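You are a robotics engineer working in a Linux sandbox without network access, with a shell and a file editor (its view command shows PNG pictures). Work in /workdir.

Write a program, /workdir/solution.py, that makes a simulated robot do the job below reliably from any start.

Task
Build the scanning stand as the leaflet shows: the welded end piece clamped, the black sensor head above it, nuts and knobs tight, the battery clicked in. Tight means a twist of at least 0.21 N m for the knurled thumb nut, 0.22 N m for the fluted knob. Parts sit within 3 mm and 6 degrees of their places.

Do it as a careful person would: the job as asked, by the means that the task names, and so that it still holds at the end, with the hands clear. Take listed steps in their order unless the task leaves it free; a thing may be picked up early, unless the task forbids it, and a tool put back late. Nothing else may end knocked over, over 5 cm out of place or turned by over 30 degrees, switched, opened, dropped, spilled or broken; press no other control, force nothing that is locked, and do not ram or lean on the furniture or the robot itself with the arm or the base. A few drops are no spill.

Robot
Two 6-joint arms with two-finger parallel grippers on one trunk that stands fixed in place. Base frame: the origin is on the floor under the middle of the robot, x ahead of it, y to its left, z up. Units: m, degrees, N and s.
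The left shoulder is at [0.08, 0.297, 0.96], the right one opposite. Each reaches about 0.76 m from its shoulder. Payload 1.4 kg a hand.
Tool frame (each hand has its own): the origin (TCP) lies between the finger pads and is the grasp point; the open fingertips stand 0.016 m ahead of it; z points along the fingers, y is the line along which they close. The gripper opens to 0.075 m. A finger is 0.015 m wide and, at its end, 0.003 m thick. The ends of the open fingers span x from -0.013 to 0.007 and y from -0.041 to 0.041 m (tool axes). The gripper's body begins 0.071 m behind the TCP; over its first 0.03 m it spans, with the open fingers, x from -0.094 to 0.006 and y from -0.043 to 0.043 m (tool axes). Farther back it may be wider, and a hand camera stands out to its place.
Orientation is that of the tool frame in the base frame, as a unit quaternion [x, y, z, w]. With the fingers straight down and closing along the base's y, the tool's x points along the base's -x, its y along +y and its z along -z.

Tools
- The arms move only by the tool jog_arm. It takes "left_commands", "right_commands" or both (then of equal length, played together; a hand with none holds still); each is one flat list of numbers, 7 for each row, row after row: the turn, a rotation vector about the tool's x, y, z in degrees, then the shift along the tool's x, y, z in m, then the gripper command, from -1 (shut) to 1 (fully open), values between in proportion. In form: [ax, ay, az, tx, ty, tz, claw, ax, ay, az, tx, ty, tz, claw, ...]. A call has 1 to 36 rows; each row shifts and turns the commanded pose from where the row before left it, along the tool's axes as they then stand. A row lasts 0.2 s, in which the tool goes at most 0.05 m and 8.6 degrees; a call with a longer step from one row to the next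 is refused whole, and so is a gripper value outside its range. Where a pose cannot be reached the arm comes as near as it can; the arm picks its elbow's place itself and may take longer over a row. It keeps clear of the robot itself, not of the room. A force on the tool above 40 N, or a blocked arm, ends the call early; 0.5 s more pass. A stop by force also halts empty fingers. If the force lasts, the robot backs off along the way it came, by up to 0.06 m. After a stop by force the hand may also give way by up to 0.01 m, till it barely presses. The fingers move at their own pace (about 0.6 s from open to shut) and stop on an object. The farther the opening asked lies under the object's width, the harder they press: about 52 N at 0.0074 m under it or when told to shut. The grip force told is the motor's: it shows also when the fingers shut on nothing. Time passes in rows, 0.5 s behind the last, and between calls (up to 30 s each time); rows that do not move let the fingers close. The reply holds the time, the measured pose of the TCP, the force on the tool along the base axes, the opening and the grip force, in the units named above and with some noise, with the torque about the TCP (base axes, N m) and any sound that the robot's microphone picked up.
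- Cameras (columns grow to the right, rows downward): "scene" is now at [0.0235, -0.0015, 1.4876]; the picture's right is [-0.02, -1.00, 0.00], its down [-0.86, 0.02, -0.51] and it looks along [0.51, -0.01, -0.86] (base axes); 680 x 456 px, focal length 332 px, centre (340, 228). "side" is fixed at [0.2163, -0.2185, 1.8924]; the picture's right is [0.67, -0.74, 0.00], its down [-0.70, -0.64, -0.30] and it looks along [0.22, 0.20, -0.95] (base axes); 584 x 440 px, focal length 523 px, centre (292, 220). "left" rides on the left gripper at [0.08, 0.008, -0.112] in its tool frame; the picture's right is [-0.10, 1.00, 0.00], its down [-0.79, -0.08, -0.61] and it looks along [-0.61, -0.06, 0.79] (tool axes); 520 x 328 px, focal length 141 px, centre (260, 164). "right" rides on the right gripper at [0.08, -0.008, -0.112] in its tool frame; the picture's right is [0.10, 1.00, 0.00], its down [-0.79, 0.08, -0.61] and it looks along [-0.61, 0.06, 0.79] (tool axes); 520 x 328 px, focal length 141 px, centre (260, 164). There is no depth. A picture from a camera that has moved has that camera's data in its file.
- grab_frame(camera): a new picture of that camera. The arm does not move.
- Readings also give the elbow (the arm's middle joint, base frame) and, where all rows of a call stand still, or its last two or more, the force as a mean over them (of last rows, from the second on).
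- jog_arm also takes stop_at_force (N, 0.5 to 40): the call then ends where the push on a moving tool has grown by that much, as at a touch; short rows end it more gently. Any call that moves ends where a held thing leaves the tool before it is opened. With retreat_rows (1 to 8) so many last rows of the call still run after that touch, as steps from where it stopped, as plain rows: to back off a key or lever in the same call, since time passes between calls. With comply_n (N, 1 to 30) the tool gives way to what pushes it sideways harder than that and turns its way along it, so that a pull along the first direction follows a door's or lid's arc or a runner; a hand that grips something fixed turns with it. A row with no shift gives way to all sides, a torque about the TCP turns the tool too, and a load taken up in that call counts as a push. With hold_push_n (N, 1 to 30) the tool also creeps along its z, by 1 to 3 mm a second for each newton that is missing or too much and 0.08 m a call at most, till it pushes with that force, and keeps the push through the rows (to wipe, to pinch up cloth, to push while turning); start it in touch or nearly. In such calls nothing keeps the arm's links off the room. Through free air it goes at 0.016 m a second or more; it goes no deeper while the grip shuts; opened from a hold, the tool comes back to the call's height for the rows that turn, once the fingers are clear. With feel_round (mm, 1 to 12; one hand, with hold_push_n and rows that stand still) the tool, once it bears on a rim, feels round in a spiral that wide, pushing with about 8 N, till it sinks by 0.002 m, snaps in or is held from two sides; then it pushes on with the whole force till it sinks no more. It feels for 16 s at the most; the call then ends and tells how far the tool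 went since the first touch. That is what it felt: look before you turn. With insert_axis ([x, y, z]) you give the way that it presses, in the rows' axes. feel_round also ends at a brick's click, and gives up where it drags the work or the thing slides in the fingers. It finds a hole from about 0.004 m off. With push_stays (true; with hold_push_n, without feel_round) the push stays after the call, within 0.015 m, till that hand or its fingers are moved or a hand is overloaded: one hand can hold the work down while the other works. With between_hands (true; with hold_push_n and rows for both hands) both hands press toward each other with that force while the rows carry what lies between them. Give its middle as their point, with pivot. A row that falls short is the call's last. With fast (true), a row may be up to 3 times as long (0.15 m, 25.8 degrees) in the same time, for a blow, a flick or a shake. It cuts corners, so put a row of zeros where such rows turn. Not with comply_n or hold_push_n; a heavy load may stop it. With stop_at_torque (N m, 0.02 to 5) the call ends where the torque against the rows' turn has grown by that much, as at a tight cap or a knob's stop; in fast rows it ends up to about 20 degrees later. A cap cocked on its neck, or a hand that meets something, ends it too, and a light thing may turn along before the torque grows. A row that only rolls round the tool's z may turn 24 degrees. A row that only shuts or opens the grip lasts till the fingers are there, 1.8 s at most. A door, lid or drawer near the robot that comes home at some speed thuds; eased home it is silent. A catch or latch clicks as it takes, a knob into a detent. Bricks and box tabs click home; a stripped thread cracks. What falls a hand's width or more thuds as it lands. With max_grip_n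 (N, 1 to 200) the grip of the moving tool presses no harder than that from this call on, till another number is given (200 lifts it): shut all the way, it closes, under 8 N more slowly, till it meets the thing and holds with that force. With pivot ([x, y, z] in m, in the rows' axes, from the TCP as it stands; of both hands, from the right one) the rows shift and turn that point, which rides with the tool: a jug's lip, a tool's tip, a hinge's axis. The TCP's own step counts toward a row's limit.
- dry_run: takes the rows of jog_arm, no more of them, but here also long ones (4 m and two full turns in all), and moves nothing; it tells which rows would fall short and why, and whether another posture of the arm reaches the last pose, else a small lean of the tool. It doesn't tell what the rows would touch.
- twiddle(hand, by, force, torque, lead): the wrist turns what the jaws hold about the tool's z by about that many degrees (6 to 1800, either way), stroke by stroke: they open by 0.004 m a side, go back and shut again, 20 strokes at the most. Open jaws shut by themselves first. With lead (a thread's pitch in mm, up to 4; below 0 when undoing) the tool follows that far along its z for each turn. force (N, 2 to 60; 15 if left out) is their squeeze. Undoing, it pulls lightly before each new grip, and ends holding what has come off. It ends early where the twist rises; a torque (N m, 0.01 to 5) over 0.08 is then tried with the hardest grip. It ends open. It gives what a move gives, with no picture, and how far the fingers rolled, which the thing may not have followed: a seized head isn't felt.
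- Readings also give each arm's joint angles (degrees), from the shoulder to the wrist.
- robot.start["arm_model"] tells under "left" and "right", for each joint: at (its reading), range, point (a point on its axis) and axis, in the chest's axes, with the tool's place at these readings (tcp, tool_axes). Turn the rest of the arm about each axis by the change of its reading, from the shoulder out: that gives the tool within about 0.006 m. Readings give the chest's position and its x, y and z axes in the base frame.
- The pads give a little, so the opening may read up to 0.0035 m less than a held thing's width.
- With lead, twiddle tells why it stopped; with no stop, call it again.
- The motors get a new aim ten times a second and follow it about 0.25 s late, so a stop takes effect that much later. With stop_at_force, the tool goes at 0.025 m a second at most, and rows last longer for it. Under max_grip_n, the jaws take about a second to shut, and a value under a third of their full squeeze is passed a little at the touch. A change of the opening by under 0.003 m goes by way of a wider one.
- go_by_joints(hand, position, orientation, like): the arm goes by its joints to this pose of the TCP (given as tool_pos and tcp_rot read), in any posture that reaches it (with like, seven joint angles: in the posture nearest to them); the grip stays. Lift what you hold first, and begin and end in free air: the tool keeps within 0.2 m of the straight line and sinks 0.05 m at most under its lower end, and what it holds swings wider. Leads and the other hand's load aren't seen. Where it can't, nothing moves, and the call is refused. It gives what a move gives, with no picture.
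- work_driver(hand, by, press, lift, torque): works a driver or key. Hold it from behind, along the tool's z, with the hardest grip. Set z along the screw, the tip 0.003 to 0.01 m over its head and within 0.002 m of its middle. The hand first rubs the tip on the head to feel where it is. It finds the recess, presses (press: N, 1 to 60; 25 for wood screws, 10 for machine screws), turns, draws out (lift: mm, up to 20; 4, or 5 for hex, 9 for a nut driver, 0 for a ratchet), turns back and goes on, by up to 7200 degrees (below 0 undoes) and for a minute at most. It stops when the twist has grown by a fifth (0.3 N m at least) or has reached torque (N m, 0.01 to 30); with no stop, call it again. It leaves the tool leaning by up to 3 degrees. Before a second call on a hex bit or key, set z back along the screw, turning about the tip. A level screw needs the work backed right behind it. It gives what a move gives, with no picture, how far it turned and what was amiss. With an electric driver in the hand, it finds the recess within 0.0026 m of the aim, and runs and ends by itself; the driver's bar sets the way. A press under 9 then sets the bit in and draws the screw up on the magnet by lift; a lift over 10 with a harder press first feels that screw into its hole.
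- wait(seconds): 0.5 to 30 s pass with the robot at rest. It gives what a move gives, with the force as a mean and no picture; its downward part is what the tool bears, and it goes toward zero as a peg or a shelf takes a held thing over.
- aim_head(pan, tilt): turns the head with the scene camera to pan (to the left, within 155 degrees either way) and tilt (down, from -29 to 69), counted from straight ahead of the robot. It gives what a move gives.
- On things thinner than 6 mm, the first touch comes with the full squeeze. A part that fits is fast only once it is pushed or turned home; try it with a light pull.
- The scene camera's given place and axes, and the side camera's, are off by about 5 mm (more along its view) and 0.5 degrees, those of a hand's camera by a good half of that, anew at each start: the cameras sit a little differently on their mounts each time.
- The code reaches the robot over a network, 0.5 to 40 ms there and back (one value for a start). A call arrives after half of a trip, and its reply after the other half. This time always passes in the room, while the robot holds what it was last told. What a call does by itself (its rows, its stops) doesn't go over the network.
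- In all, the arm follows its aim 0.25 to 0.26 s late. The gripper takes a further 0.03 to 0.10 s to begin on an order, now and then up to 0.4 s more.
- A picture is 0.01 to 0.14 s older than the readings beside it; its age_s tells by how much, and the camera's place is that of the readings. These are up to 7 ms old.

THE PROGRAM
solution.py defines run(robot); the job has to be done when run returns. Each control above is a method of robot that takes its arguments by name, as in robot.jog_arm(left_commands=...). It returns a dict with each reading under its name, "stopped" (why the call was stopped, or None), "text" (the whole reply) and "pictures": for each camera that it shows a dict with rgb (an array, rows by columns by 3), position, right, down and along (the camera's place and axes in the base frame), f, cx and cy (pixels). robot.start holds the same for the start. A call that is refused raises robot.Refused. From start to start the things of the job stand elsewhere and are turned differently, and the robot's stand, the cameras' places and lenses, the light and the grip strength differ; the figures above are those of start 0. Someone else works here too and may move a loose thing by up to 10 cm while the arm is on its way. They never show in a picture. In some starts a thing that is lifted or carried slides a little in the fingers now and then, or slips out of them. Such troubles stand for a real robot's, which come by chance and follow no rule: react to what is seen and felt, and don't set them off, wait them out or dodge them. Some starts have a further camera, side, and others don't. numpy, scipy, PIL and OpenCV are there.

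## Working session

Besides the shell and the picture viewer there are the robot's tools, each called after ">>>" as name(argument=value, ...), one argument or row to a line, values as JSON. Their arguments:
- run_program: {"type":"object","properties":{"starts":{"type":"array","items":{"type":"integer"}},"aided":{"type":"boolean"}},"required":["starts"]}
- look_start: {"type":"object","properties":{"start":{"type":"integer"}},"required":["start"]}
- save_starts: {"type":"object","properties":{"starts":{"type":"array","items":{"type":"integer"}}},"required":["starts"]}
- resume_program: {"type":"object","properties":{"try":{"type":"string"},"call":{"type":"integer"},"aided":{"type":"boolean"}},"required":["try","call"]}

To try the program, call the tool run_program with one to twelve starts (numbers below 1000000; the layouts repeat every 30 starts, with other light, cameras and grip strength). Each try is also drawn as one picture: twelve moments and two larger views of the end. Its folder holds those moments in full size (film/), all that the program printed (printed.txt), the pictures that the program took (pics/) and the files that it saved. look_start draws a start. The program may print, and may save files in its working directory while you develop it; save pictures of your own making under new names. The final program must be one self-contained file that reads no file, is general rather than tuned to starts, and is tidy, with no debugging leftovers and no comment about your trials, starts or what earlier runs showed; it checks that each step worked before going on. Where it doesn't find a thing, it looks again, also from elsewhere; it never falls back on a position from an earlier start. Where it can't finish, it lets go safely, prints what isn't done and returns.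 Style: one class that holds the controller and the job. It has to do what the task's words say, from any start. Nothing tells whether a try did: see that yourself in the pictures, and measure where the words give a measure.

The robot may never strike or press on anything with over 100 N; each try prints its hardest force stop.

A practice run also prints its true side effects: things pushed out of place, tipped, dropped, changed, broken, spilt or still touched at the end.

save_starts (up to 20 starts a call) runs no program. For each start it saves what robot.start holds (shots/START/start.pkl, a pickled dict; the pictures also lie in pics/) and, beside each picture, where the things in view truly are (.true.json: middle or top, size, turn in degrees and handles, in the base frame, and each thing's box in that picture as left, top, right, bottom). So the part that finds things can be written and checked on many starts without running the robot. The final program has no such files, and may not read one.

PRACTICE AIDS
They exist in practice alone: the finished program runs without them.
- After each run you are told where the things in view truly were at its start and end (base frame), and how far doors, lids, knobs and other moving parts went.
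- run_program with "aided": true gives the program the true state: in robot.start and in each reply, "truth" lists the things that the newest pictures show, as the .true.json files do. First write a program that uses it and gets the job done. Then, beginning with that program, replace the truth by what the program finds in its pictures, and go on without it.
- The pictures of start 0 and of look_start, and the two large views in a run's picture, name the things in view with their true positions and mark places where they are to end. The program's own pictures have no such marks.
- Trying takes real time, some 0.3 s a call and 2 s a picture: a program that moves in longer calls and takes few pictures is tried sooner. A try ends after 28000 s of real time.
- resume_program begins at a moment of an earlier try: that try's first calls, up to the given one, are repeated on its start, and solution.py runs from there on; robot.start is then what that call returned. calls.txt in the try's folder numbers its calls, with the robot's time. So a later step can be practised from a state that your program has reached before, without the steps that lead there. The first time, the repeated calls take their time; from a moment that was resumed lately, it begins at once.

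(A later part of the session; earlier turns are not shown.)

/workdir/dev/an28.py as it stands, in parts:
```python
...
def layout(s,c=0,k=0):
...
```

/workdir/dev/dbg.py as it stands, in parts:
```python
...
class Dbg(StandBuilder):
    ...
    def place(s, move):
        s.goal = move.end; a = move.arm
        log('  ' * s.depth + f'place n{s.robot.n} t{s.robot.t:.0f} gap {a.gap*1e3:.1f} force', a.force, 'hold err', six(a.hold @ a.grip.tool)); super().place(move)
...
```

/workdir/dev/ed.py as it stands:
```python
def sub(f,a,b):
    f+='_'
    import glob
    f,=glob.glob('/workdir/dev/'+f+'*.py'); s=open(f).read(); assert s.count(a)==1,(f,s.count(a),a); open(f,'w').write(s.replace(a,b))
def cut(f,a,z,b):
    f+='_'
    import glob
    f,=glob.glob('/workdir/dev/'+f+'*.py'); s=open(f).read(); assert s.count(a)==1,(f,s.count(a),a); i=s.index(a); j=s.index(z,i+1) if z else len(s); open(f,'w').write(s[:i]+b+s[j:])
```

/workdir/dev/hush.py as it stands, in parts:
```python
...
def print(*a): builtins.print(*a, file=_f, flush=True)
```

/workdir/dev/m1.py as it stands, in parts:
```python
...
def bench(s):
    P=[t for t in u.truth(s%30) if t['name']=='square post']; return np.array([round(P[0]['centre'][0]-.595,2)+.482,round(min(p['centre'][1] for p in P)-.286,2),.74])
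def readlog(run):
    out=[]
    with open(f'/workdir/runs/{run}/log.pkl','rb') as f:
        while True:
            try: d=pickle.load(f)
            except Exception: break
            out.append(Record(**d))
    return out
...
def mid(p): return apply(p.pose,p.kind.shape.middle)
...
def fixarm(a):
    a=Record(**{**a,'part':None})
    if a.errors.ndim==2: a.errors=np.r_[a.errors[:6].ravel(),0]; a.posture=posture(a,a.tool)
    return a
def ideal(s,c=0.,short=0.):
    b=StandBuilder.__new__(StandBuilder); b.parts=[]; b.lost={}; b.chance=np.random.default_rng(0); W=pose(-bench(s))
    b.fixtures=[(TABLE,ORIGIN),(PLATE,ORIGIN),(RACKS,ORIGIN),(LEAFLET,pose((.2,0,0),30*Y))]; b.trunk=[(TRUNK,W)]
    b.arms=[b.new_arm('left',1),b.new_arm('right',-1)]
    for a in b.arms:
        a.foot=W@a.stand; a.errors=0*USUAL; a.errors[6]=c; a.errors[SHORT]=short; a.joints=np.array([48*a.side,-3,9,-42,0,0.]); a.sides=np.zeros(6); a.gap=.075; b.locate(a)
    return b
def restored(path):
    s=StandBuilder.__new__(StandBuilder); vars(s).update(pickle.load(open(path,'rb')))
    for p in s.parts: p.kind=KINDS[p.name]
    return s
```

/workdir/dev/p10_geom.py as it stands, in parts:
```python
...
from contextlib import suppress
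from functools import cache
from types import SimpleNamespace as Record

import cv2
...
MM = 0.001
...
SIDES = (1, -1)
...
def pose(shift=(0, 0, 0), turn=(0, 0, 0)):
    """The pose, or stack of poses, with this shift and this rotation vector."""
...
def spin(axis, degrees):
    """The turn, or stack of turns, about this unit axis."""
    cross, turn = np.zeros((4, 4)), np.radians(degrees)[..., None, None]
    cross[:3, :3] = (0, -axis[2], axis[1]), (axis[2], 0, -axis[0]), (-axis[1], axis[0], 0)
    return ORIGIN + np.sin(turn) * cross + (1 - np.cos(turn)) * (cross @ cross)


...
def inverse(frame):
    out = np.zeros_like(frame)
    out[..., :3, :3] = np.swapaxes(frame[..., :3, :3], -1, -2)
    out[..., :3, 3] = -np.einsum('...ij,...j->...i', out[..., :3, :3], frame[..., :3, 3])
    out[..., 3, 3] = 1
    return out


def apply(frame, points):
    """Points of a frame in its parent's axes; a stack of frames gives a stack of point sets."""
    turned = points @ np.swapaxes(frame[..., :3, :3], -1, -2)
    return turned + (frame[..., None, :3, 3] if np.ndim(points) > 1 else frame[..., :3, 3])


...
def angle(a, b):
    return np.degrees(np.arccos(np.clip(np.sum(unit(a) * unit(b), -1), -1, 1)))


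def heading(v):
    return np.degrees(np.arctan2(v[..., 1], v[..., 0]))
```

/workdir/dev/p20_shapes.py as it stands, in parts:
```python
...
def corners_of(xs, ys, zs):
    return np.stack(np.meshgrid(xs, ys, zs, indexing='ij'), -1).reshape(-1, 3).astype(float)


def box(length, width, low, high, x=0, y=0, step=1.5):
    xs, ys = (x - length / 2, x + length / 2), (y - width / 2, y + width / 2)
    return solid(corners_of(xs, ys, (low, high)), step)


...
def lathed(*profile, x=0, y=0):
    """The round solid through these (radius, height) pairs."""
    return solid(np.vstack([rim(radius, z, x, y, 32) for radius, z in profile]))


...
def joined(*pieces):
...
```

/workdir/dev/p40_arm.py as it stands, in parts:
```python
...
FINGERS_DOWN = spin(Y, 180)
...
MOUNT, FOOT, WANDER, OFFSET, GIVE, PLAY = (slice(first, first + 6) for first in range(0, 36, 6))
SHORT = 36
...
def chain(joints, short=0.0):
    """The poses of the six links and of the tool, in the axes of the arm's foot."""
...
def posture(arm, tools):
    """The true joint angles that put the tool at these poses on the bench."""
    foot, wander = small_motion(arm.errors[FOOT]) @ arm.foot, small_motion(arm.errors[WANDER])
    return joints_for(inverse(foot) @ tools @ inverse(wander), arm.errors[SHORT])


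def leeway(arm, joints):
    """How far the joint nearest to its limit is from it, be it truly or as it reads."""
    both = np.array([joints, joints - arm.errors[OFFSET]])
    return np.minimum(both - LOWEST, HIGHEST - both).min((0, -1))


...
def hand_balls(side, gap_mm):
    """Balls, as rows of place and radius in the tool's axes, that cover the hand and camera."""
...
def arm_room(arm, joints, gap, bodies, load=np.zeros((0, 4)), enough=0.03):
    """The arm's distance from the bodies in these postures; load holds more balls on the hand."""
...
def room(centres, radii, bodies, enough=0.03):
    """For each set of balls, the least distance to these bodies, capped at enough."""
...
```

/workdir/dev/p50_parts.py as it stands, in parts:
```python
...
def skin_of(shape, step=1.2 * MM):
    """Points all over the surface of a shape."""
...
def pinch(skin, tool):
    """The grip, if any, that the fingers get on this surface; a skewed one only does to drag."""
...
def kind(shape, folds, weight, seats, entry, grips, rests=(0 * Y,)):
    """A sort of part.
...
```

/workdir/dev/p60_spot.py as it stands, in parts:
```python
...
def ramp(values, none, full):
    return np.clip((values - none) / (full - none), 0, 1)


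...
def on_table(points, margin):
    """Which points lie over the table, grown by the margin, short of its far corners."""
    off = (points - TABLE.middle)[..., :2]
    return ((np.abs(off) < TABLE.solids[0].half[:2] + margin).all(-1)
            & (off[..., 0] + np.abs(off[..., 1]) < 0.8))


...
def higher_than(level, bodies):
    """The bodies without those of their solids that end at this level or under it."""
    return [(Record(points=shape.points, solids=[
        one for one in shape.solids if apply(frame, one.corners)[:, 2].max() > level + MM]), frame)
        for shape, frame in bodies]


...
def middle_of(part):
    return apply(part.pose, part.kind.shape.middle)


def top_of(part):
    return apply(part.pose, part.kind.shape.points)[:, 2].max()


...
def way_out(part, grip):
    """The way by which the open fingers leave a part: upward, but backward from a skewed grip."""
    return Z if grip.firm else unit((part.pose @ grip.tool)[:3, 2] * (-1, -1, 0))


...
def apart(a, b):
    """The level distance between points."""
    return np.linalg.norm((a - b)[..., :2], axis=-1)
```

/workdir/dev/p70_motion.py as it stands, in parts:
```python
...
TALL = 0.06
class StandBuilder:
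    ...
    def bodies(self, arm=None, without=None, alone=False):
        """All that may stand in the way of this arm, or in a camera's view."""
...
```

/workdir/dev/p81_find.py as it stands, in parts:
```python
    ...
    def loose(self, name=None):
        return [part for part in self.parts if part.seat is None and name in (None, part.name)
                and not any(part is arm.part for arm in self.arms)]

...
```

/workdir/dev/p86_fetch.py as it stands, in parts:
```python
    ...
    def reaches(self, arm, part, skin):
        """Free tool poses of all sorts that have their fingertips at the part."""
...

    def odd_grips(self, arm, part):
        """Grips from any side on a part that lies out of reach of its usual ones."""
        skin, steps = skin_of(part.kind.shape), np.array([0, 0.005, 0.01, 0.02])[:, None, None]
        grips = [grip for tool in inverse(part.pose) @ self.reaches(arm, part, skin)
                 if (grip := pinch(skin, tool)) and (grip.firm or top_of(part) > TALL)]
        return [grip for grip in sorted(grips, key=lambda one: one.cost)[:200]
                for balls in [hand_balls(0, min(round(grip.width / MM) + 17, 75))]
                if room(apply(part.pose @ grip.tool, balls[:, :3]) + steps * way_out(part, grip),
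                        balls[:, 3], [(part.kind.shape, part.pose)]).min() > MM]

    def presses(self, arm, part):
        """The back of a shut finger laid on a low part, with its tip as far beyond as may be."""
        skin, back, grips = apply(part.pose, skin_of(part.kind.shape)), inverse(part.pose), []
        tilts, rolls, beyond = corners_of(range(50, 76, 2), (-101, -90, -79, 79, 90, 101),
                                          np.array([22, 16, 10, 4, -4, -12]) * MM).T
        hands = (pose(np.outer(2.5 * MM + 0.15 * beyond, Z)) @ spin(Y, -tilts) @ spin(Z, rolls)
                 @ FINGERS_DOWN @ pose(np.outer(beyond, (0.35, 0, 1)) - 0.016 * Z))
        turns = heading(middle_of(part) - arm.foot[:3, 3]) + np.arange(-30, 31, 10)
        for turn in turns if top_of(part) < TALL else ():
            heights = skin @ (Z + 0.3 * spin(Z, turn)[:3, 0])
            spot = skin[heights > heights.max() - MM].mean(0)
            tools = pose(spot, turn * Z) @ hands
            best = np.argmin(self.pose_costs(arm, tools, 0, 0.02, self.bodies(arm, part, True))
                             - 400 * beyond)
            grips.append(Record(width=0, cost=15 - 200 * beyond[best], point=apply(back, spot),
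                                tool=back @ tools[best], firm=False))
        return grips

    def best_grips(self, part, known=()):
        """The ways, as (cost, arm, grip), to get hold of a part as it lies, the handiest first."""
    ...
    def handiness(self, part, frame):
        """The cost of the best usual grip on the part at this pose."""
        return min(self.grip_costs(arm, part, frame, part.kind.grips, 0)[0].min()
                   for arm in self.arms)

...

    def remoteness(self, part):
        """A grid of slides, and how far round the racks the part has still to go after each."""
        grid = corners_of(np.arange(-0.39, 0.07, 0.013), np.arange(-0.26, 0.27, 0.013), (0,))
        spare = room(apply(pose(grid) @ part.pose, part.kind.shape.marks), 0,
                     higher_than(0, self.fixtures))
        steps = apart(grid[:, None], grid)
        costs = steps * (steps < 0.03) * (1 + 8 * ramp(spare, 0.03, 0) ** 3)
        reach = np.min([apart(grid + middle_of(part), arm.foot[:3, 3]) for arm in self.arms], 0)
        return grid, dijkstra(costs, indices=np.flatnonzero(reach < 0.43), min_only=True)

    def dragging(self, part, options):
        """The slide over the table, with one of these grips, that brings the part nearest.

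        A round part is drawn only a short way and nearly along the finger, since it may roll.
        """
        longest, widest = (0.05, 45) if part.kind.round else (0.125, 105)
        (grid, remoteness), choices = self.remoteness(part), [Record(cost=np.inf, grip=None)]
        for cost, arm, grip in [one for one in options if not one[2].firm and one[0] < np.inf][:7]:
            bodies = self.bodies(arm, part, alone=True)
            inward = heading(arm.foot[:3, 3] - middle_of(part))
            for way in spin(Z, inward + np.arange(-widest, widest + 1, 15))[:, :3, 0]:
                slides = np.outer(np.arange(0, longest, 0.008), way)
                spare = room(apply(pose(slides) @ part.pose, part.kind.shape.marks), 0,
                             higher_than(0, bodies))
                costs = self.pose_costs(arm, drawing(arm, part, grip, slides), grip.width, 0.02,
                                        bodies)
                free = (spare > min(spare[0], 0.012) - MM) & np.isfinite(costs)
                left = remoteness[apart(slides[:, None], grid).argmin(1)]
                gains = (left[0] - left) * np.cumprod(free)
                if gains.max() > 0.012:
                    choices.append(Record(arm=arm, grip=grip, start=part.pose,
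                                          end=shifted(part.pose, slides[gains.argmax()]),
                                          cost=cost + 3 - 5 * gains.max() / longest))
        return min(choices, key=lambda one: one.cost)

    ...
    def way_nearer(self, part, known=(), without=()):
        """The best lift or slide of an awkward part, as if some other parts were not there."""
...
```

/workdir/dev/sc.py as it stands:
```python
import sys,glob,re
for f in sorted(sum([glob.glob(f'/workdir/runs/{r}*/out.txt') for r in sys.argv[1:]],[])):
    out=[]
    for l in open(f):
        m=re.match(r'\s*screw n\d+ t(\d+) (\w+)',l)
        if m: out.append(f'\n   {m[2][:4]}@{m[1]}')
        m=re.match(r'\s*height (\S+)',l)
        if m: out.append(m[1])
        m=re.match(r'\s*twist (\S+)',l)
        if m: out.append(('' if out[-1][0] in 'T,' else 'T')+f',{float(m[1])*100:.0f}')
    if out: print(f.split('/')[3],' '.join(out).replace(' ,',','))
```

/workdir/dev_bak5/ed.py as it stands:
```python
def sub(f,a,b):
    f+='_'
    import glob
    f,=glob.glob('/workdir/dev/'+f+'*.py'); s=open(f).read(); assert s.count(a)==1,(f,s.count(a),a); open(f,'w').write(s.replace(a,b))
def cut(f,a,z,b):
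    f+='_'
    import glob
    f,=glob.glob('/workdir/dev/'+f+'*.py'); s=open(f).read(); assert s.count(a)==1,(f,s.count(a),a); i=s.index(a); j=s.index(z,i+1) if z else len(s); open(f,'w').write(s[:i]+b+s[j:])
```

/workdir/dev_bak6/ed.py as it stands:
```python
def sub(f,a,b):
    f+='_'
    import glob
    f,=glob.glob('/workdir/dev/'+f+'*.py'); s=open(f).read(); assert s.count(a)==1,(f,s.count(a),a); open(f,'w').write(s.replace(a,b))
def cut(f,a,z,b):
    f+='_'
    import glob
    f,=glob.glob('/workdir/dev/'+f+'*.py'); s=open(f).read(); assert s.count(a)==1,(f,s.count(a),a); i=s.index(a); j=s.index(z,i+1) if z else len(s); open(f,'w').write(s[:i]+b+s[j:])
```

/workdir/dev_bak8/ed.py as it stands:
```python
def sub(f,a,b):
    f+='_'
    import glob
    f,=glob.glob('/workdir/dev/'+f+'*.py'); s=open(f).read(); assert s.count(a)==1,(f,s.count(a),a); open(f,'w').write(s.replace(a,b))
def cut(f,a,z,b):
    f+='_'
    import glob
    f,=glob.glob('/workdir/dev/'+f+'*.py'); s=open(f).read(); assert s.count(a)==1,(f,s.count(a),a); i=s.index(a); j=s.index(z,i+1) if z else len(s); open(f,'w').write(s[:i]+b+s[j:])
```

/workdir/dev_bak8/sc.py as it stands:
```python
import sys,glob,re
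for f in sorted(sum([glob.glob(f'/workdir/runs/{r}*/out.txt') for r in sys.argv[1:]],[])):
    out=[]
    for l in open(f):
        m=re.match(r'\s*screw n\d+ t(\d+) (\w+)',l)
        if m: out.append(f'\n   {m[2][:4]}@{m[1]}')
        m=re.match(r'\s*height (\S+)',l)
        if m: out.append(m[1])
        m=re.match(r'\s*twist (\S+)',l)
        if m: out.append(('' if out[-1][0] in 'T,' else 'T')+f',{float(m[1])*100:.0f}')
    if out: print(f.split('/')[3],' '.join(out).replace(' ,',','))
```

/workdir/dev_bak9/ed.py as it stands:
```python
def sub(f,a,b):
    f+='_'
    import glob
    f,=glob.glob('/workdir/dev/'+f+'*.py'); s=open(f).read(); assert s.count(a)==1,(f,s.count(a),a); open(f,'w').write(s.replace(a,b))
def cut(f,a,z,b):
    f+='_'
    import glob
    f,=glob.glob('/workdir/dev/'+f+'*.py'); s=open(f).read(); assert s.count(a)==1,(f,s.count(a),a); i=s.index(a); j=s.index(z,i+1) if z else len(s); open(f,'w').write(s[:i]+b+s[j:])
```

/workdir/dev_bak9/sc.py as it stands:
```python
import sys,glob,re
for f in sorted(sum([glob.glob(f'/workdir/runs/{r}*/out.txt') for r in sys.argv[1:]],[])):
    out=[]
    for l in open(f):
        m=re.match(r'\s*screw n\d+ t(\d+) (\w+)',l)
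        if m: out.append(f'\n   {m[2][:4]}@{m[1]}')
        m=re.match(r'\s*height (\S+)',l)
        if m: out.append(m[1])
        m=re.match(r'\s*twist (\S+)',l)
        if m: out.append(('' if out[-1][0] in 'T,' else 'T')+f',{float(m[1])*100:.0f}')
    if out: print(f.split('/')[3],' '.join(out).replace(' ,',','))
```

```bash
cd /workdir/dev; sed -n '1,/^def room/p' p40_arm.py | grep -v '^$' | head -150; cat > an76.py <<'E'
from m1 import *
np.set_printoptions(precision=1)
s=restored('/workdir/runs/041_start105/state415.pkl'); p=max(s.loose('knurled thumb nut'),key=lambda p:mid(p)[0]); s.parts=[p]
for a in (s.arms[0],ideal(15).arms[0]):
    print('errors',a.errors[OFFSET],a.errors[SHORT]*1e3,'dist',apart(mid(p),a.foot[:3,3]))
    h=heading(mid(p)-a.foot[:3,3])
    for tilt in (60,65,70,75,80):
        T=pose(mid(p)*(1,1,0)+.016*Z+np.outer(np.arange(-80,40)*MM,spin(Z,h)[:3,0]),h*Z)@spin(Y,-tilt)@spin(Z,90)@FINGERS_DOWN@pose(-.016*Z)
        q=posture(a,T); k=np.flatnonzero(leeway(a,q)>0).max(); print(tilt,'tip beyond middle',k-80,q[k],'room %.1f'%(arm_room(a,q[k:k+1],0,s.fixtures)[0]*1e3))
E
python3 an76.py
```

```text
# ------------------------------------------------------------------- arms
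AXES = (Z, Y, Y, Y, X, Z)
LINKS = pose([(0.02, 0, 0), (0, 0, 0.264), (0.245, 0, 0.06), (0, 0, -0.074), (0, 0, 0),
              (-0.044, 0, -0.1663)])
MASSES = [(1, 1.47, (0, 0, 0.13)), (2, 0.98, (0.12, 0, 0.055)), (3, 0.47, (0.055, 0, -0.055)),
          (4, 0.4, (0, 0, 0)), (5, 0.6, (0, 0, -0.055))]
ZERO_READINGS = np.array([0, 0, 90, 90, 90, 0])
STRAIGHT = -76.24
LOWEST = np.array([-140, -80, STRAIGHT + 8, -174, -84, -117])
HIGHEST = np.array([140, 115, 80, -4, 84, 117])
RESERVE = np.array([2, 2, 6, 1.8, 3, 0.8])
FINGERS_DOWN = spin(Y, 180)
EYE = np.array([0.08, 0, -0.112])
# About how far each joint trails its command through friction, and its N m for each degree.
DRAG = np.array([0.27, 0.8, 0.6, 0.65, 0.35, 0.4])
STIFFNESS = np.radians([80, 80, 80, 10, 10, 10])
# What the readings may be off by: small motions of the camera on the hand, of the arm's foot and
# of the hand; the joints' offsets, their give for each N m and their play; and the loss of reach
# with the elbow nearly straight. USUAL holds the likeliest values and DOUBT their sigmas.
MOUNT, FOOT, WANDER, OFFSET, GIVE, PLAY = (slice(first, first + 6) for first in range(0, 36, 6))
SHORT = 36
USUAL = np.r_[np.zeros(24), (0, 0.05, 0.035, 0.5, 0.9, 0), (0.16, 0.05, 0, 0, 0.05, 0.05), 3 * MM]
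DOUBT = np.r_[[3 * MM] * 3, [0.25] * 3, [10 * MM] * 3, [1.0] * 3, [0.8 * MM] * 3, [0.25] * 3,
              (1, 1, 1, 3, 2, 4), (0.01, 0.03, 0.03, 0.25, 0.4, 0.01), [0.06] * 6, 3 * MM]
UPPER_ARM, FOREARM = 0.264, np.hypot(0.245, 0.06)
BENDS = np.linspace(0, 175, 701)
SPANS = np.abs(UPPER_ARM + FOREARM * np.exp(1j * np.radians(BENDS)))
def straightness(bend):
    """How strongly an error of reach tells on the elbow; 1 at a bend of 20 degrees."""
    lever = np.sin(np.radians(np.maximum(bend, 6) / 2))
    return 0.188 * lever / (lever ** 2 + 0.0025)
def chain(joints, short=0.0):
    """The poses of the six links and of the tool, in the axes of the arm's foot."""
    frames, frame = [], np.eye(4)
    for k in range(6):
        frames.append(frame @ spin(AXES[k], joints[..., k]))
        frame = frames[-1] @ LINKS[k]
        if k == 2:
            loss = np.asarray(short * straightness(joints[..., 2] - STRAIGHT) ** 2)[..., None]
            frame = shifted(frame, -loss * unit((frame - frames[1])[..., :3, 3]))
    return frames + [frame @ FINGERS_DOWN]
def joints_for(tool, short=0.0):
    """The joint angles for a tool pose in the foot's axes; out of reach the arm is straight."""
    wrist = apply(tool, np.array([-0.044, 0, -0.1663]))
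    swing = heading(wrist)
    hand = (spin(Z, -swing) @ tool @ FINGERS_DOWN)[..., :3, :3]
    pitch = np.arctan2(hand[..., 0, 2], hand[..., 2, 2])
    out = np.hypot(wrist[..., 0], wrist[..., 1]) - 0.02 + 0.074 * np.sin(pitch)
    up = wrist[..., 2] + 0.074 * np.cos(pitch)
    spans = SPANS - short * straightness(BENDS) ** 2
    widest = np.argmax(spans)
    bend = np.radians(np.interp(-np.hypot(out, up), -spans[widest:], BENDS[widest:], left=0))
    shoulder = np.arctan2(out, up) - np.angle(UPPER_ARM + FOREARM * np.exp(1j * bend))
    elbow = bend + np.radians(STRAIGHT)
    rest = [shoulder, elbow, pitch - shoulder - elbow, -np.arcsin(hand[..., 1, 2].clip(-1, 1)),
            np.arctan2(hand[..., 1, 0], hand[..., 1, 1])]
    return np.stack([swing, *np.degrees(rest)], -1)
def weight_torques(joints):
    frames, torques = chain(joints), np.zeros_like(joints)
    for link, mass, centre in MASSES:
        at = apply(frames[link], np.array(centre, float))
        for k in range(link + 1):
            moment = np.cross(at - frames[k][..., :3, 3], -9.81 * mass * Z)
            torques[..., k] += np.sum(moment * (frames[k][..., :3, :3] @ AXES[k]), -1)
    return torques
def strain(joints, point, force):
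    """How far the command must lead the joints to exert a force at this point of the tool."""
    *frames, tool = chain(joints)
    torques = [np.sum(np.cross(apply(tool, point) - frame[..., :3, 3], force)
                      * (frame[..., :3, :3] @ axis), -1) for frame, axis in zip(frames, AXES)]
    return np.stack(torques, -1) / STIFFNESS
def joint_errors(errors, joints, sides):
    """By how much the joints truly stand off their readings, on these sides of their play."""
    return (errors[..., OFFSET] + errors[..., GIVE] * weight_torques(joints)
            - errors[..., PLAY] * sides)
def true_tool(arm, errors):
    """Where the tool truly is on the bench, given these errors of the readings."""
    joints = arm.joints + joint_errors(errors, arm.joints, arm.sides)
    return (small_motion(errors[..., FOOT]) @ arm.foot @ chain(joints, errors[..., SHORT])[-1]
            @ small_motion(errors[..., WANDER]))
def true_chain(arm, joints):
    """The links and the tool on the bench, at these true joint angles."""
    foot = small_motion(arm.errors[FOOT]) @ arm.foot
    return foot @ np.array(chain(joints, arm.errors[SHORT]))
def posture(arm, tools):
    """The true joint angles that put the tool at these poses on the bench."""
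    foot, wander = small_motion(arm.errors[FOOT]) @ arm.foot, small_motion(arm.errors[WANDER])
    return joints_for(inverse(foot) @ tools @ inverse(wander), arm.errors[SHORT])
def leeway(arm, joints):
    """How far the joint nearest to its limit is from it, be it truly or as it reads."""
    both = np.array([joints, joints - arm.errors[OFFSET]])
    return np.minimum(both - LOWEST, HIGHEST - both).min((0, -1))
# A finger from its tip to its root: z, the least x and the thickness.
FINGER = np.array([(16, -5, 2.5), (10, -10, 3.2), (-8, -23, 6), (-34, -54, 16), (-52, -94, 23),
                   (-71, -94, 23)])
def finger_outline(gap):
    half = gap / 2 / MM
    line = [(6.5, half + 22.95, -50), (6.5, half + 16, -34), (6.5, half + 5.9, -8),
            (6.5, half + 2.57, 14.2), (6.5, half, 14.2), (-10.1, half, 10), (-24, half, -10),
            (-35.2, half, -28)]
    facing = np.array([0.6, 0, -0.8])
    return joined(*[drawn(np.array(line) * (1, s, 1), facing, closed=False) for s in SIDES])
@cache
def hand_shape(gap_mm):
    pieces = [solid(corners_of((-94, 8), (-50, 50), (-105, -68)), 50),
              lathed((34, -105), (34, -200), x=-44)]
    for s in SIDES:
        for section in (FINGER[:3], FINGER[2:]):
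            pieces.append(solid(np.vstack([
                corners_of((x, 6.5), (s * gap_mm / 2, s * (gap_mm / 2 + thick)), (z,))
                for z, x, thick in section]), 50))
    return joined(*pieces)
@cache
def hand_balls(side, gap_mm):
    """Balls, as rows of place and radius in the tool's axes, that cover the hand and camera."""
    balls = [(x, y, -88, 23) for x in (-77, -44, -11) for y in (-33, 0, 33)]
    balls += [(-44, 0, z, 40) for z in (-125, -155, -185)] + [(84, 8 * side, -117, 21)]
    balls += [(x, 4 * side, -120, 11) for x in (5, 22, 39, 56)]
    balls += [(-91, s * (gap_mm / 2 + y), -55.5, 5) for s in SIDES for y in (3, 20)]
    for z in (14, 9, 3, -4, -12, -22, -33, -45, -58):
        least, thick = (np.interp(-z, -FINGER[:, 0], FINGER[:, k]) for k in (1, 2))
        radius = thick / 2 + np.interp(-z, (-14, 20), (0.6, 3))
        count = int((6.5 - least - thick) / (1.6 * radius + 1)) + 2
        balls += [(x, s * (gap_mm + thick) / 2, z, radius) for s in SIDES
                  for x in np.linspace(least + thick / 2, 6.5 - thick / 2, count)]
    return np.array(balls) * MM
TRUNK = joined(box(480, 960, 0, 905, x=-65), lathed((70, 900), (70, 1550)),
               *[lathed((80, 900), (80, 1000), x=60, y=300 * s) for s in SIDES])
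LINK_BALLS = {2: np.array([(x, 0, 60, 42) for x in (50, 100, 150, 200, 245)]) * MM,
              3: np.array([(45, 0, -25, 42), (45, 0, -74, 45), (0, 0, -74, 42)]) * MM}
LINK_SHAPES = {1: joined(box(90, 100, -50, 310)), 2: joined(box(330, 90, -45, 100, x=120)),
               3: joined(box(130, 90, -115, 40, x=25)), 6: joined(box(100, 46, -134, -98, x=52))}
def arm_bodies(arm):
    """The arm's links and its hand as (shape, pose) bodies."""
    frames = true_chain(arm, arm.posture)
    return ([(shape, frames[link]) for link, shape in LINK_SHAPES.items()]
            + [(hand_shape(round(arm.gap / MM)), arm.tool)])
def arm_room(arm, joints, gap, bodies, load=np.zeros((0, 4)), enough=0.03):
    """The arm's distance from the bodies in these postures; load holds more balls on the hand."""
    frames = true_chain(arm, joints)
    balls = {**LINK_BALLS, 6: np.r_[hand_balls(arm.side, round(gap / MM)), load]}
    centres = [apply(frames[link], rows[:, :3]) for link, rows in balls.items()]
    radii = np.vstack(list(balls.values()))[:, 3]
    return room(np.concatenate(centres, -2), radii, bodies, enough)
def room(centres, radii, bodies, enough=0.03):
errors [-0.3 -0.2 -0.1 -4.7 -1.0 -0.8] 7.717332799952407 dist 0.7251543662848035
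60 tip beyond middle -16 [  7.0  88.8 -54.4 -93.7  -4.7  87.3] room -9.7
65 tip beyond middle -9 [   7.0   91.3  -54.9 -100.7   -4.9   87.7] room -12.5
70 tip beyond middle -5 [   7.0   93.7  -54.9 -108.2   -5.1   88.1] room -9.7
75 tip beyond middle -4 [   7.1   96.2  -54.7 -115.8   -5.3   88.5] room -13.3
80 tip beyond middle -6 [   7.1   98.9  -54.8 -123.4   -5.5   89.0] room -24.2
errors [ 0.0  0.0  0.0  0.0  0.0  0.0] 0.0 dist 0.7307679048653702
60 tip beyond middle 18 [  7.4  93.4 -65.8 -87.5  -3.7  87.9] room -14.5
65 tip beyond middle 25 [  7.4  95.6 -65.8 -94.7  -3.9  88.2] room -21.7
70 tip beyond middle 30 [   7.4   99.0  -67.9 -101.0   -4.0   88.5] room -15.7
75 tip beyond middle 31 [   7.4  101.1  -67.1 -108.9   -4.1   88.9] room -33.8
80 tip beyond middle 29 [   7.4  103.3  -66.5 -116.8   -4.3   89.2] room -36.2
```

```bash
cd /workdir/dev; cat > /tmp/e.py <<'E'
from ed import *
cut('p86',"    def remoteness(","    def dragging(",'''    def remoteness(self, part):
        """A grid of slides, and how far the part is after each from a near and open place."""
        grid = corners_of(np.arange(-0.39, 0.07, 0.013), np.arange(-0.26, 0.27, 0.013), (0,))
        spare = room(apply(pose(grid) @ part.pose, part.kind.shape.marks), 0,
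                     higher_than(0, self.fixtures))
        steps, places = apart(grid[:, None], grid), grid + middle_of(part)
        costs = steps * (steps < 0.03) * (1 + 8 * ramp(spare, 0.03, 0) ** 3)
        reach = np.min([apart(places, arm.foot[:3, 3]) for arm in self.arms], 0)
        good = (reach < 0.43) & (spare > 0.015) & on_table(places, -0.025)
        return grid, dijkstra(costs, indices=np.flatnonzero(good), min_only=True)

''')
E
PYTHONPATH=. python3 /tmp/e.py; cat > an76.py <<'E'
from m1 import *
np.set_printoptions(precision=1)
s=restored('/workdir/runs/041_start85/state538.pkl'); p=min(s.loose('strap clamp'),key=lambda p:mid(p)[0]); print(mid(p)*1e3,[(q.name,mid(q)*1e3) for q in s.loose() if apart(mid(q),mid(p))<.15])
print(room(apply(p.pose,p.kind.shape.marks),0,s.fixtures[1:]))
o=s.best_grips(p)
for c,a,g in o[:8]: print('%.1f'%c,a.name,g.firm,'%.0f'%(g.width*1e3),'%.1f'%g.cost,angle((p.pose@g.tool)[:3,2],-Z).round())
a=s.arms[0]; sk=skin_of(p.kind.shape); R=s.reaches(a,p,sk); G=[g for t in inverse(p.pose)@R if (g:=pinch(sk,t))]; print(len(R),len(G),sum(g.firm for g in G),np.histogram([g.width*1e3 for g in G],range(10,70,10))[0],np.histogram([g.width*1e3 for g in G if g.firm],range(10,70,10))[0])
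m=s.way_nearer(p); print(m.cost,m.grip and (m.arm.name,m.grip.width,(m.end-m.start)[:3,3]*1e3))
E
OMP_NUM_THREADS=1 python3 an76.py
```

```text
[-178.2  334.7    7.2] [('reference target', array([-60.6, 385.2,  27.8])), ('strap clamp', array([-178.2,  334.7,    7.2]))]
-0.0006807454777676344
11.4 right False 0 10.6 60.0
11.6 right False 0 10.6 62.0
12.3 right False 0 10.6 50.0
inf left True 22 0.0 85.0
inf left True 22 0.0 76.0
inf left True 22 0.0 67.0
inf left True 22 0.0 58.0
inf left True 22 0.0 49.0
3465 2818 1940 [    0  2697     9     0   111] [    0  1870     0     0    70]
8.398183330928605 ('right', 0, array([-24.5,  20.6,   0.0]))
```

```bash
cd /workdir/dev; cat > /tmp/e.py <<'E'
from ed import *
cut('p86',"    def odd_grips(","    def presses(",'''    def odd_grips(self, arm, part):
        """Grips from any side on a part that lies out of reach of its usual ones."""
        def clear(grip, play, bodies):
            balls = hand_balls(0, min(round(grip.width / MM) + play, 75))
            steps = np.outer((0, 0.005, 0.01, 0.02), way_out(part, grip))[:, None]
            centres = apply(part.pose @ grip.tool, balls[:, :3]) + steps
            return room(centres, balls[:, 3], bodies, 2 * MM).min() > MM

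        skin, around = skin_of(part.kind.shape), self.bodies(arm, part, alone=True)
        grips = [grip for tool in inverse(part.pose) @ self.reaches(arm, part, skin)
                 if (grip := pinch(skin, tool)) and (grip.firm or top_of(part) > TALL)]
        free = (grip for grip in sorted(grips, key=lambda one: one.cost)
                if clear(grip, 17, [(part.kind.shape, part.pose)]) and clear(grip, 10, around))
        return list(islice(free, 100))

''')
sub('p10',"from functools import cache\n","from functools import cache\nfrom itertools import islice\n")
E
PYTHONPATH=. python3 /tmp/e.py; time OMP_NUM_THREADS=1 python3 an76.py | sed -n '3,5p;$p'; cd ../runs; grep -n "RAISED" 041_start96/out.txt | cut -c1-120; grep -B14 "fell short" 041_start96/out.txt | cut -c1-170;  grep -B9 -A3 "not between" 041_start96/out.txt | cut -c1-150; grep -B10 "fingers miss" 041_start96/out.txt | cut -c1-150
```

```text
2.2 left True 22 2.0 3.0
2.2 left True 22 2.0 4.0
2.2 left True 22 2.1 3.0
2.1982318148059696 ('left', np.float64(0.021999999999999992), array([170.6, 130.9,  -0.7]))
24:    RAISED inspect LookupError('the rest button is not where it was') 
646:    RAISED pick RuntimeError('the right arm fell short of its way') 
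668:    RAISED pick LookupError('the knurled thumb nut is not between the fingers') 
880:    RAISED screw RuntimeError('the fingers miss the knurled thumb nut on its stud') 
    guesses -> 2.045 [-203.0  235.3    0.5    0.4    0.3    0.5]
    measured knurled thumb nut [-203.0  235.3    0.5    0.4    0.3    0.3] 3.0 true-mine [-0.1 -0.2 -0.5] yaw 140.0
    inspect -> knurled thumb nut
  plan n653 t1176 knurled thumb nut target[  0.0 -84.0  56.5   0.0   0.0   0.0] seat 0
    plan -> right grip[ -1.0   0.0  19.0   0.0 180.0   0.0] -> [ -0.0 -84.0  56.5   0.0   0.0 -75.0] seat 0 c0.0 q[  9.9  42.3  -4.5 -37.1   0.3 -84.9]
  pick n653 t1176 knurled thumb nut right grip[ -1.0   0.0  19.0   0.0 180.0   0.0] -> [ -0.0 -84.0  56.5   0.0   0.0 -75.0] seat 0 c0.0 q[  9.9  42.3  -4.5 -37.1   0.3 -
    look#144 r
    track -> found 0.91/116 amt [-0.1  0.2 -0.7 -0.0 -0.1 -0.0]
    !! n660 None | right hand out of reach, approached as far as the arm can: row 1 (row 1: the arm would meet the robot's body; short by 0.015 m and 1.0 degrees)
    !! n661 None | right hand out of reach, approached as far as the arm can: row 2 (row 2: the arm would meet the robot's body; short by 0.011 m and 0.0 degrees)
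    !! n662 None | right hand out of reach, approached as far as the arm can: row 2 (row 2: the arm would meet the robot's body; short by 0.011 m and 0.0 degrees)
    look#145 r
    track -> found 0.89/116 amt [-0.2  0.1 -0.3 -0.0 -0.1 -0.0]
    !! n664 None | right hand out of reach, approached as far as the arm can: row 2 (row 2: the arm would meet the robot's body; short by 0.005 m and 0.0 degrees)
    RAISED pick RuntimeError('the right arm fell short of its way') 
    plan -> right grip[ -1.0   0.0  19.0   0.0 180.0   0.0] -> [  0.0 -84.0  56.5   0.0   0.0  15.0] seat 0 c0.0 q[ 15.6  51.8 -21.7 -29.4   0.4  -0.7
  pick n678 t1230 knurled thumb nut right grip[ -1.0   0.0  19.0   0.0 180.0   0.0] -> [  0.0 -84.0  56.5   0.0   0.0  15.0] seat 0 c0.0 q[ 15.6  51.8
    !! n683 None | right hand out of reach, approached as far as the arm can: row 6 (row 6: the arm would meet the robot's body; short by 0.006 m and 
    look#148 r
    track -> found 0.87/117 amt [-0.1  0.3 -0.7 -0.0 -0.1  0.0]
    !! n685 None | right hand out of reach, approached as far as the arm can: row 1 (row 1: the arm would meet the robot's body; short by 0.015 m and 
    !! n686 None | right hand out of reach, approached as far as the arm can: row 2 (row 2: the arm would meet the robot's body; short by 0.009 m and 
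    look#149 r
    track -> found 0.87/116 amt [ 0.2  0.0 -0.2 -0.0 -0.1 -0.0]
    RAISED pick LookupError('the knurled thumb nut is not between the fingers') 
recover n692 t1256 
CHECKPOINT 696 real 1899 cpu 344
fit_part n696 t1261 knurled thumb nut 0
    twist 0.03
    twist 0.02
    twist 0.05
    twist 0.08
    twist 0.02
    twist 0.05
    twist 0.09
    twist 0.06
    look#192 r [ 1.2  0.8  0.1  0.1 -0.1 -0.3]
    height -0.6 t1808 [(0.797, -45.0), (0.798, -51.0)]
    RAISED screw RuntimeError('the fingers miss the knurled thumb nut on its stud') 
real	0m35.155s
user	0m34.510s
sys	0m0.622s
```

```bash
cd /workdir/dev; grep -c "robot's body" ../runs/0[34]*/out.txt | grep -v ":0"; grep -h "out of reach" ../runs/04[1]*/out.txt ../runs/036*/out.txt | sed 's/.*(row [0-9]*: //; s/; short.*//' | sort | uniq -c; cat > /tmp/a.py <<'E'
from m1 import *
def low(a):
    b=hand_balls(a.side,round(a.gap/MM)); c=apply(a.stand@inverse(a.foot)@a.tool,b[:,:3]); r=apply(a.stand@chain(a.joints)[-1],b[:,:3]); k=np.argmin(c[:,0]-b[:,3]); return ((c[k]-b[k,3]*X)*1e3).round(),(r[k,0]-b[k,3]).round(3),b[k]*1e3
L=readlog('041_start96')
for k in (144,145,148,149): a=fixarm(L[k].arms[1]); print(k,*low(a),a.joints)
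R=[]
for run in sorted(glob.glob('/workdir/runs/041*')+glob.glob('/workdir/runs/036*')):
    for k,l in enumerate(readlog(run[14:])):
        if l.cam!='scene':
            a=fixarm(l.arms[l.cam=='right']); o=low(a)
            if o[0][0]<200 and o[0][2]<930: R.append((o[1],run[14:],k,l.cam,o[0],o[2]))
for r in sorted(R,key=lambda r:r[0])[:10]: print(*r)
E
PYTHONPATH=.:$PYTHONPATH python3 /tmp/a.py; python3 sc.py 041 | cut -c1-200
```

```text
../runs/041_start96/out.txt:9
      6 the arm can't take that pose from this posture
      7 the arm would meet the robot's body
144 [ 186.00  143.00  837.00] 0.164 [-91.00  45.50 -55.50   5.00] [ 69.56  57.49 -28.41 -33.58   1.80  82.34]
145 [ 185.00  142.00  838.00] 0.163 [-91.00  45.50 -55.50   5.00] [ 69.61  57.63 -28.65 -33.08   1.80  82.29]
148 [ 186.00  144.00  832.00] 0.164 [-91.00  45.50 -55.50   5.00] [ 69.59  58.79 -29.52 -32.57   1.10  80.41]
149 [ 187.00  146.00  830.00] 0.165 [-91.00  45.50 -55.50   5.00] [ 69.57  58.85 -29.49 -33.36   1.20  80.53]
0.138 036_start64 55 left [ 149.00  529.00  929.00] [  84.00    8.00 -117.00   21.00]
0.161 041_start94 43 left [ 168.00  545.00  904.00] [  84.00    8.00 -117.00   21.00]
0.163 041_start96 145 right [ 185.00  142.00  838.00] [-91.00  45.50 -55.50   5.00]
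0.164 041_start96 144 right [ 186.00  143.00  837.00] [-91.00  45.50 -55.50   5.00]
0.164 041_start96 148 right [ 186.00  144.00  832.00] [-91.00  45.50 -55.50   5.00]
0.164 041_start96 155 right [ 186.00  133.00  858.00] [-77.00  33.00 -88.00  23.00]
0.165 041_start96 149 right [ 187.00  146.00  830.00] [-91.00  45.50 -55.50   5.00]
0.165 041_start96 156 right [ 185.00  126.00  843.00] [-77.00  33.00 -88.00  23.00]
0.165 041_start96 157 right [ 187.00  130.00  854.00] [-77.00  33.00 -88.00  23.00]
0.166 036_start76 46 left [ 157.00  563.00  912.00] [  84.00    8.00 -117.00   21.00]
041_start101 
   knur@1254 7.1 6.5 5.7 4.7 3.9 3.2 2.4 1.6 0.8 -0.1 T,1,5,6,6,1,5,2,6,8,8,16,17,21,31,47,32,41,61 
   knur@1496 7.8 7.0 6.6 6.0 5.5 5.0 4.5 4.0 3.6 3.0 2.4 2.0 1.5 1.1 0.6 -0.0 T,-4,14,13,21,28,40,51,64 
   flut@2250 7.4 7.5 6.9 6.4 5.8 4.8 3.9 3.2 2.3 2.0 1.2 0.7 0.7 0.7 0.8 T,7,56,77 
   flut@2626 9.0 8.6 8.1 7.7 7.4 6.9 6.4 6.1 5.8 5.2 4.9 4.2 3.8 3.4 2.8 2.6 2.0 1.7 1.7 1.5 1.5 T,-3,44,61
041_start80 
   knur@1426 6.4 6.1 4.9 4.1 3.3 2.3 1.8 0.8 0.0 T,6,10,5,6,6,6,7,9,6,8,7,8,3,10,7,7,9,7,12,7,10,8,7,5,5,8,6,4,3,6,8 -0.9 T,4,3,7,15,21,29,34,19,32,51,63 
   knur@1698 6.5 5.7 5.1 4.4 3.8 2.9 1.9 1.3 0.7 -0.2 T,-3,4,6,5,4,9,7,5,5,7,5,5,4,3,6,5,4,12,4,5,12,6,16,18,29,24,31,48,58 
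   flut@2340 6.3 7.4 6.6 6.1 5.5 T,5,9,11,13,8,12,14,11,9,10,5,10,11,7,4,10,8,8,10,12,8,9 5.0 4.5 3.8 3.2 2.3 1.9 1.4 0.8 0.3 T,12,32,43,51,62 
   flut@2718 8.6 8.8 8.1 7.7 7.2 6.6 6.3 5.9 5.4 5.0 4.6 4.0 3.4 3.1 2.5 2.2 2.0 1.6 1.5 1.4 1.4 T,-1,53,69
041_start81 
   knur@794 7.6 6.6 5.8 5.0 4.2 3.4 2.6 1.8 1.0 0.0 T,5,6,6,1,4,9,6,8,10,14,15,24,34,42,53,67 
   knur@1031 7.3 7.0 6.5 6.0 5.5 5.1 4.6 4.1 3.7 3.2 2.7 2.2 1.7 1.3 0.8 0.5 -0.2 T,2,26,34,38,45,37,73 
   flut@1754 7.5 7.6 7.0 6.6 6.2 5.6 5.2 4.6 4.3 3.7 3.1 2.6 2.4 1.9 1.3 0.9 0.3 T,1,23,33,48,59 
   flut@2040 9.0 8.9 8.4 8.1 7.5 7.0 6.7 6.2 5.7 5.3 4.8 4.3 3.9 3.4 3.0 2.5 2.1 1.7 1.6 1.6 1.6 T,-8,43,49,67
041_start82 
   knur@886 7.8 7.0 6.5 5.8 5.3 4.9 4.2 3.8 3.1 2.6 1.9 1.6 1.1 0.3 T,0,13,4,7,13,7,14,9,12,8,4,6,9,17,26,31,45,52 
   knur@1172 7.5 7.2 6.5 6.1 5.6 5.1 4.6 4.2 3.6 3.1 2.8 1.9 1.4 0.9 0.4 T,-4,11,20,14,9,8,13,14,9,13,6,6,10,9,14,8,7,8,11 -0.1 T,8,8,12,18,22,15,37,18,19,21,22,30,23,27,27,32,52,93 
   flut@1781 7.6 7.2 6.7 6.3 6.3 5.5 5.4 4.6 4.5 3.8 3.4 3.0 2.4 1.9 1.6 1.3 0.8 0.2 T,19,30,40,53,69 
   flut@2067 9.0 8.8 8.0 7.7 7.3 7.0 6.5 6.0 5.6 5.3 4.6 4.0 3.7 3.4 3.0 2.3 2.0 1.6 1.4 1.2 1.3 T,-2,57,64
041_start87 
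   knur@983 6.7 6.2 5.3 4.5 3.7 2.7 2.0 1.3 0.2 T,7,8,6,4,3,5,2,7,6,7,9,6,7,7,4,5,10,4,8,6,8,8,6,6,7,6,6,1,4,7,6 -0.7 T,4,3,10,16,20,6,22,33,42,52,63 
   knur@1300 7.3 6.9 6.5 5.8 5.3 4.6 4.3 3.6 3.0 2.4 2.0 1.4 0.9 0.3 T,3,7,7,10,8,3,6,5,6,6,3,10,7,8,12,21,25,33,23,31,44 -0.2 T,-4,3,39,50,51 
   flut@1915 7.0 7.4 6.9 6.4 5.9 5.3 4.7 4.1 3.5 2.9 2.5 2.0 1.4 0.7 0.3 T,-2,43,57 
   flut@2174 8.7 8.6 8.1 7.7 7.2 6.4 5.8 5.3 5.1 4.1 4.3 3.8 3.3 2.9 2.3 2.0 1.6 1.4 1.4 1.3 T,5,50,62
041_start89 
   knur@656 6.6 6.2 5.4 4.7 3.7 3.0 2.0 1.2 0.6 0.1 T,-3,11,11,13,1,11,6,9,10,8,8,7,8,8,5,4,8,9,8,7,2,7,6,8,7,10,3,6,4,7 -0.6 T,5,2,5,4,7,12,20,26,37,44,63 
   knur@943 7.7 6.9 6.1 5.4 4.6 3.7 2.8 2.0 1.3 0.5 0.0 T,-0,38,52,65 
   flut@1627 7.0 7.3 6.9 6.3 5.7 5.2 4.6 3.8 3.3 2.8 2.4 1.7 1.0 0.6 0.5 T,7,55,72 
   flut@1894 8.5 8.3 7.7 7.1 6.7 5.9 5.7 5.0 4.4 4.0 3.9 3.1 2.6 1.9 1.5 1.6 1.1 1.4 T,-1,58,74
041_start90 
   knur@1133 7.4 6.6 5.8 5.0 4.3 3.5 2.7 1.9 1.2 0.4 T,-6,5,9,6,3,5,3,4,2,6,2,6,8,7,7,5,4,4,5,3,8,17,19,27,35,46,57 
   knur@1381 7.9 7.1 6.2 5.3 4.7 3.7 2.9 2.2 1.5 0.7 0.2 T,-8,32,63,70 
   flut@1993 7.1 7.7 7.2 6.7 6.2 5.6 4.9 4.4 4.0 3.6 2.9 2.3 1.9 1.4 0.7 0.6 0.5 0.5 0.5 T,3,55,67 
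   flut@2342 7.4 8.2 7.7 7.3 6.8 T,4,8,11,10,10,14,15,6,9,9,11,10,12,8,11,7,11,8,6,8 6.0 5.9 5.2 4.6 4.2 3.4 2.6 2.1 1.3 1.2 0.9 1.0 1.1 T,1,48,68
041_start94 
   knur@897 7.0 6.8 5.5 5.3 4.5 3.7 3.1 2.3 1.5 0.7 0.1 T,0,35,46,48,73 
   knur@1132 7.7 6.7 5.9 5.1 4.2 3.5 2.6 1.8 1.0 0.2 T,5,8,3,10,16,19,21,31,39,50,59 
   flut@1664 7.5 7.6 7.4 6.8 6.2 6.0 5.5 5.1 4.7 4.3 3.6 3.3 2.9 2.4 1.9 1.6 1.1 0.7 0.8 0.7 0.9 T,-4,54,72 
   flut@2045 8.0 7.5 7.2 6.4 6.2 5.8 5.1 4.1 3.4 3.0 1.5 1.4 1.9 1.5 1.9 T,-3,50,63
041_start96 
   knur@1356 6.8 5.9 4.9 4.0 3.4 3.0 1.6 0.6 -0.1 T,-2,7,11,5,9,5,9,4,8,9,6,5,6,10,9,10,7,9,6,9,7,8,11,9,5,7,8,4,7,15,7 -0.9 T,1,9,2,5,14,22,29,5,32,51,55 
   knur@1618 6.5 5.5 4.8 4.2 3.4 2.8 2.1 1.1 0.2 T,-5,6,1,3,5,4,6,7,6,6,4,7,5,6,8,7,8,3,7,3,3,3,2,5,8,2,5,9,6 -0.6 
   knur@1814 -1.0 T,-6,8,6,5,5,4,7,5,5,8,9,5,6,10,6,7,3,8,10,11,5,10,5,7,9,8,33,8,51 -0.8 T,0,52,61 
   flut@2272 6.1 6.4 5.6 4.5 3.8 2.9 2.8 2.0 1.2 0.5 T,-1,7,7,7,6,7,11,9,11,10,8,9,10,8,8,8,18,11,13,13,13,20,26,41,48,62 
   flut@2527 8.6 8.2 7.7 7.3 6.7 6.3 5.9 5.5 5.1 4.8 4.3 4.0 3.7 3.2 2.9 2.5 1.8 1.5 1.2 1.2 1.1 1.2 T,1,45,53
041_start97 
   knur@1211 7.2 6.6 5.7 4.8 4.3 3.6 2.7 1.9 1.2 1.0 -0.3 T,6,14,19,36,43,55 
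   knur@1462 7.8 7.0 6.3 5.4 4.5 3.7 2.9 2.1 1.4 1.0 0.1 T,6,29,47,56 
   flut@2078 7.7 7.9 7.2 6.7 6.2 5.8 5.3 4.7 4.1 3.7 3.3 2.8 2.2 1.7 1.3 0.9 0.8 0.7 0.7 T,12,57,78 
   flut@2387 7.9 8.4 7.8 7.2 6.7 6.1 5.5 4.9 4.3 3.8 3.1 2.5 1.8 1.4 1.5 1.3 1.4 T,-3,59,71
```

```bash
cd /workdir/dev; sed -n '1,22p' an28.py | cut -c1-220
```

```text
from m1 import *
LAY=pickle.load(open('lay.pkl','rb'))
def layout(s,c=0,k=0):
    b=ideal(s,c,k); b.fixtures[3]=(LEAFLET,LAY[s%30][0])
    for t in truths([Record(truth=u.truth(s%30))],s):
        K=KINDS[t['name']]; F=pose(t['c'],(t['yaw']+180*('clamp' in t['name']))*Z)@spin(Y,t['tilt'])@pose(-K.shape.middle); b.parts.append(Record(name=t['name'],kind=K,pose=F,seat=None))
        low=apply(F,K.shape.points)[:,2].min()
        if abs(low)<.003 or low<0: F[2,3]-=low
    if s>=30:
        r=np.random.default_rng(s)
        for a in b.arms: a.errors[OFFSET]=r.normal(size=6)*(.4,.4,.4,0,1.5,0)+r.choice(SIDES,6)*r.uniform(.5,1,6)*(0,0,0,3,0,5); a.errors[SHORT]=r.uniform(.001,.006); b.locate(a)
    return b
def tag(st,K):
    return st.arm.name[0]+('' if any(st.grip is g for g in K.grips) else f'<c{st.grip.cost:.1f} roll{90-angle((st.start@st.grip.tool)[:3,1],Z):.0f} b{posture(st.arm,st.start@st.grip.tool)[2]-STRAIGHT:.0f}>')
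def fake(b,out):
    def pick(p,m): out.append(p.name.split()[-1][:3]+'-'+tag(m,p.kind)); p.pose=m.end
    def drag(p,m): out.append("drag%s"%((m.end-m.start)[:2,3]*1e3).round().tolist()); p.pose=m.end
    b.pick=pick; b.place=lambda m:0; b.drag=drag; b.inspect=lambda p:p
def one(b,p,i,out):
    K=p.kind; goal=Record(pose=shifted(K.seats[i],K.thread*Z),depth=K.depth,seat=i,cost=0)
    if b.handiness(p,goal.pose)>99: return out.append('XSEAT '+p.name)
    for k in range(12):
```

```bash
cd /workdir/dev; cat > /tmp/a.py <<'E'
from an28 import *
NEW=joined(box(496, 960, 0, 905, x=-57), lathed((70, 900), (70, 1550)),*[lathed((80, 900), (80, 1000), x=60, y=300 * s) for s in SIDES])
for s in range(30):
    b=layout(s); T=b.trunk; o=[]
    for p in b.parts:
        if mid(p)[0]+bench(s)[0]<.33:
            b.trunk=T; h=b.handiness(p,p.pose); b.trunk=[(NEW,T[0][1])]; g=b.handiness(p,p.pose)
            if g>h+.5 or g>2.5: o.append('%s %.1f>%.1f'%(p.name.split()[-1],h,g))
    if o: print(s,*o)
E
PYTHONPATH=.:$PYTHONPATH OMP_NUM_THREADS=1 python3 /tmp/a.py; sed -i 's/box(480, 960, 0, 905, x=-65)/box(496, 960, 0, 905, x=-57)/' p40_arm.py; grep -B6 "no free way" ../runs/041_start9[07]/out.txt ../runs/041_start101/out.txt | cut -d/ -f3- | sed 's/.out.txt//' | cut -c1-150
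```

```text
8 nut 0.6>1.1
25 clamp inf>inf
041_start90-    b [0.0 0.0 0.0] > [ 0.6 -1.5  1.0 -0.4 -0.3  0.1] 2.1
041_start90-  confirm n959 t1734 left square post
041_start90-    look#219 l [-0.1 -0.5  0.3 -0.0 -0.0 -0.0]
041_start90-    sitting square post True score 1.22 found 0.94/203 [ 0.2 -0.2  0.1  0.5 -0.1  0.0] true-mine [ 0.0  0.0 -0.5] yaw -90.0
041_start90-CHECKPOINT 961 real 1907 cpu 257
041_start90-fit_part n961 t1735 square post 1
041_start90:  RAISED park LookupError('the left arm finds no free way') 
--
041_start97-    b [0.0 0.0 0.0] > [ 3.1  2.6  1.7 -0.1  0.1  0.4] -1.1
041_start97-  confirm n973 t1833 left square post
041_start97-    look#214 l [-0.7 -0.9 -0.1 -0.1 -0.0 -0.0]
041_start97-    sitting square post True score 1.16 found 0.90/209 [-1.3 -0.2 -0.4  0.0  0.7  0.2] true-mine [ 0.0 -0.0 -0.5] yaw -90.0
041_start97-CHECKPOINT 975 real 2235 cpu 339
041_start97-fit_part n975 t1834 square post 1
041_start97:  RAISED park LookupError('the left arm finds no free way') 
--
041_start101-      look#218 l [ 0.4 -0.5  0.5  0.2 -0.1  0.0]
041_start101-      hold found 0.87/123 amt [-0.2  0.0  0.1 -0.0 -0.0] > [ 5.6 -2.6 17.4 -0.0 -0.9  0.0] -2.4
041_start101-      weight 1.2
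041_start101-      b [-0.0 -0.0 -1.5] > [ 3.3 -0.6  2.1 -0.0 -0.1 -0.1] 3.1
041_start101-      release n991 t1825 left
041_start101-        b [0.0 0.0 0.0] > [ 3.1 -2.2  2.2 -0.1 -0.3 -0.4] 0.7
041_start101:  RAISED park LookupError('the left arm finds no free way') 
```

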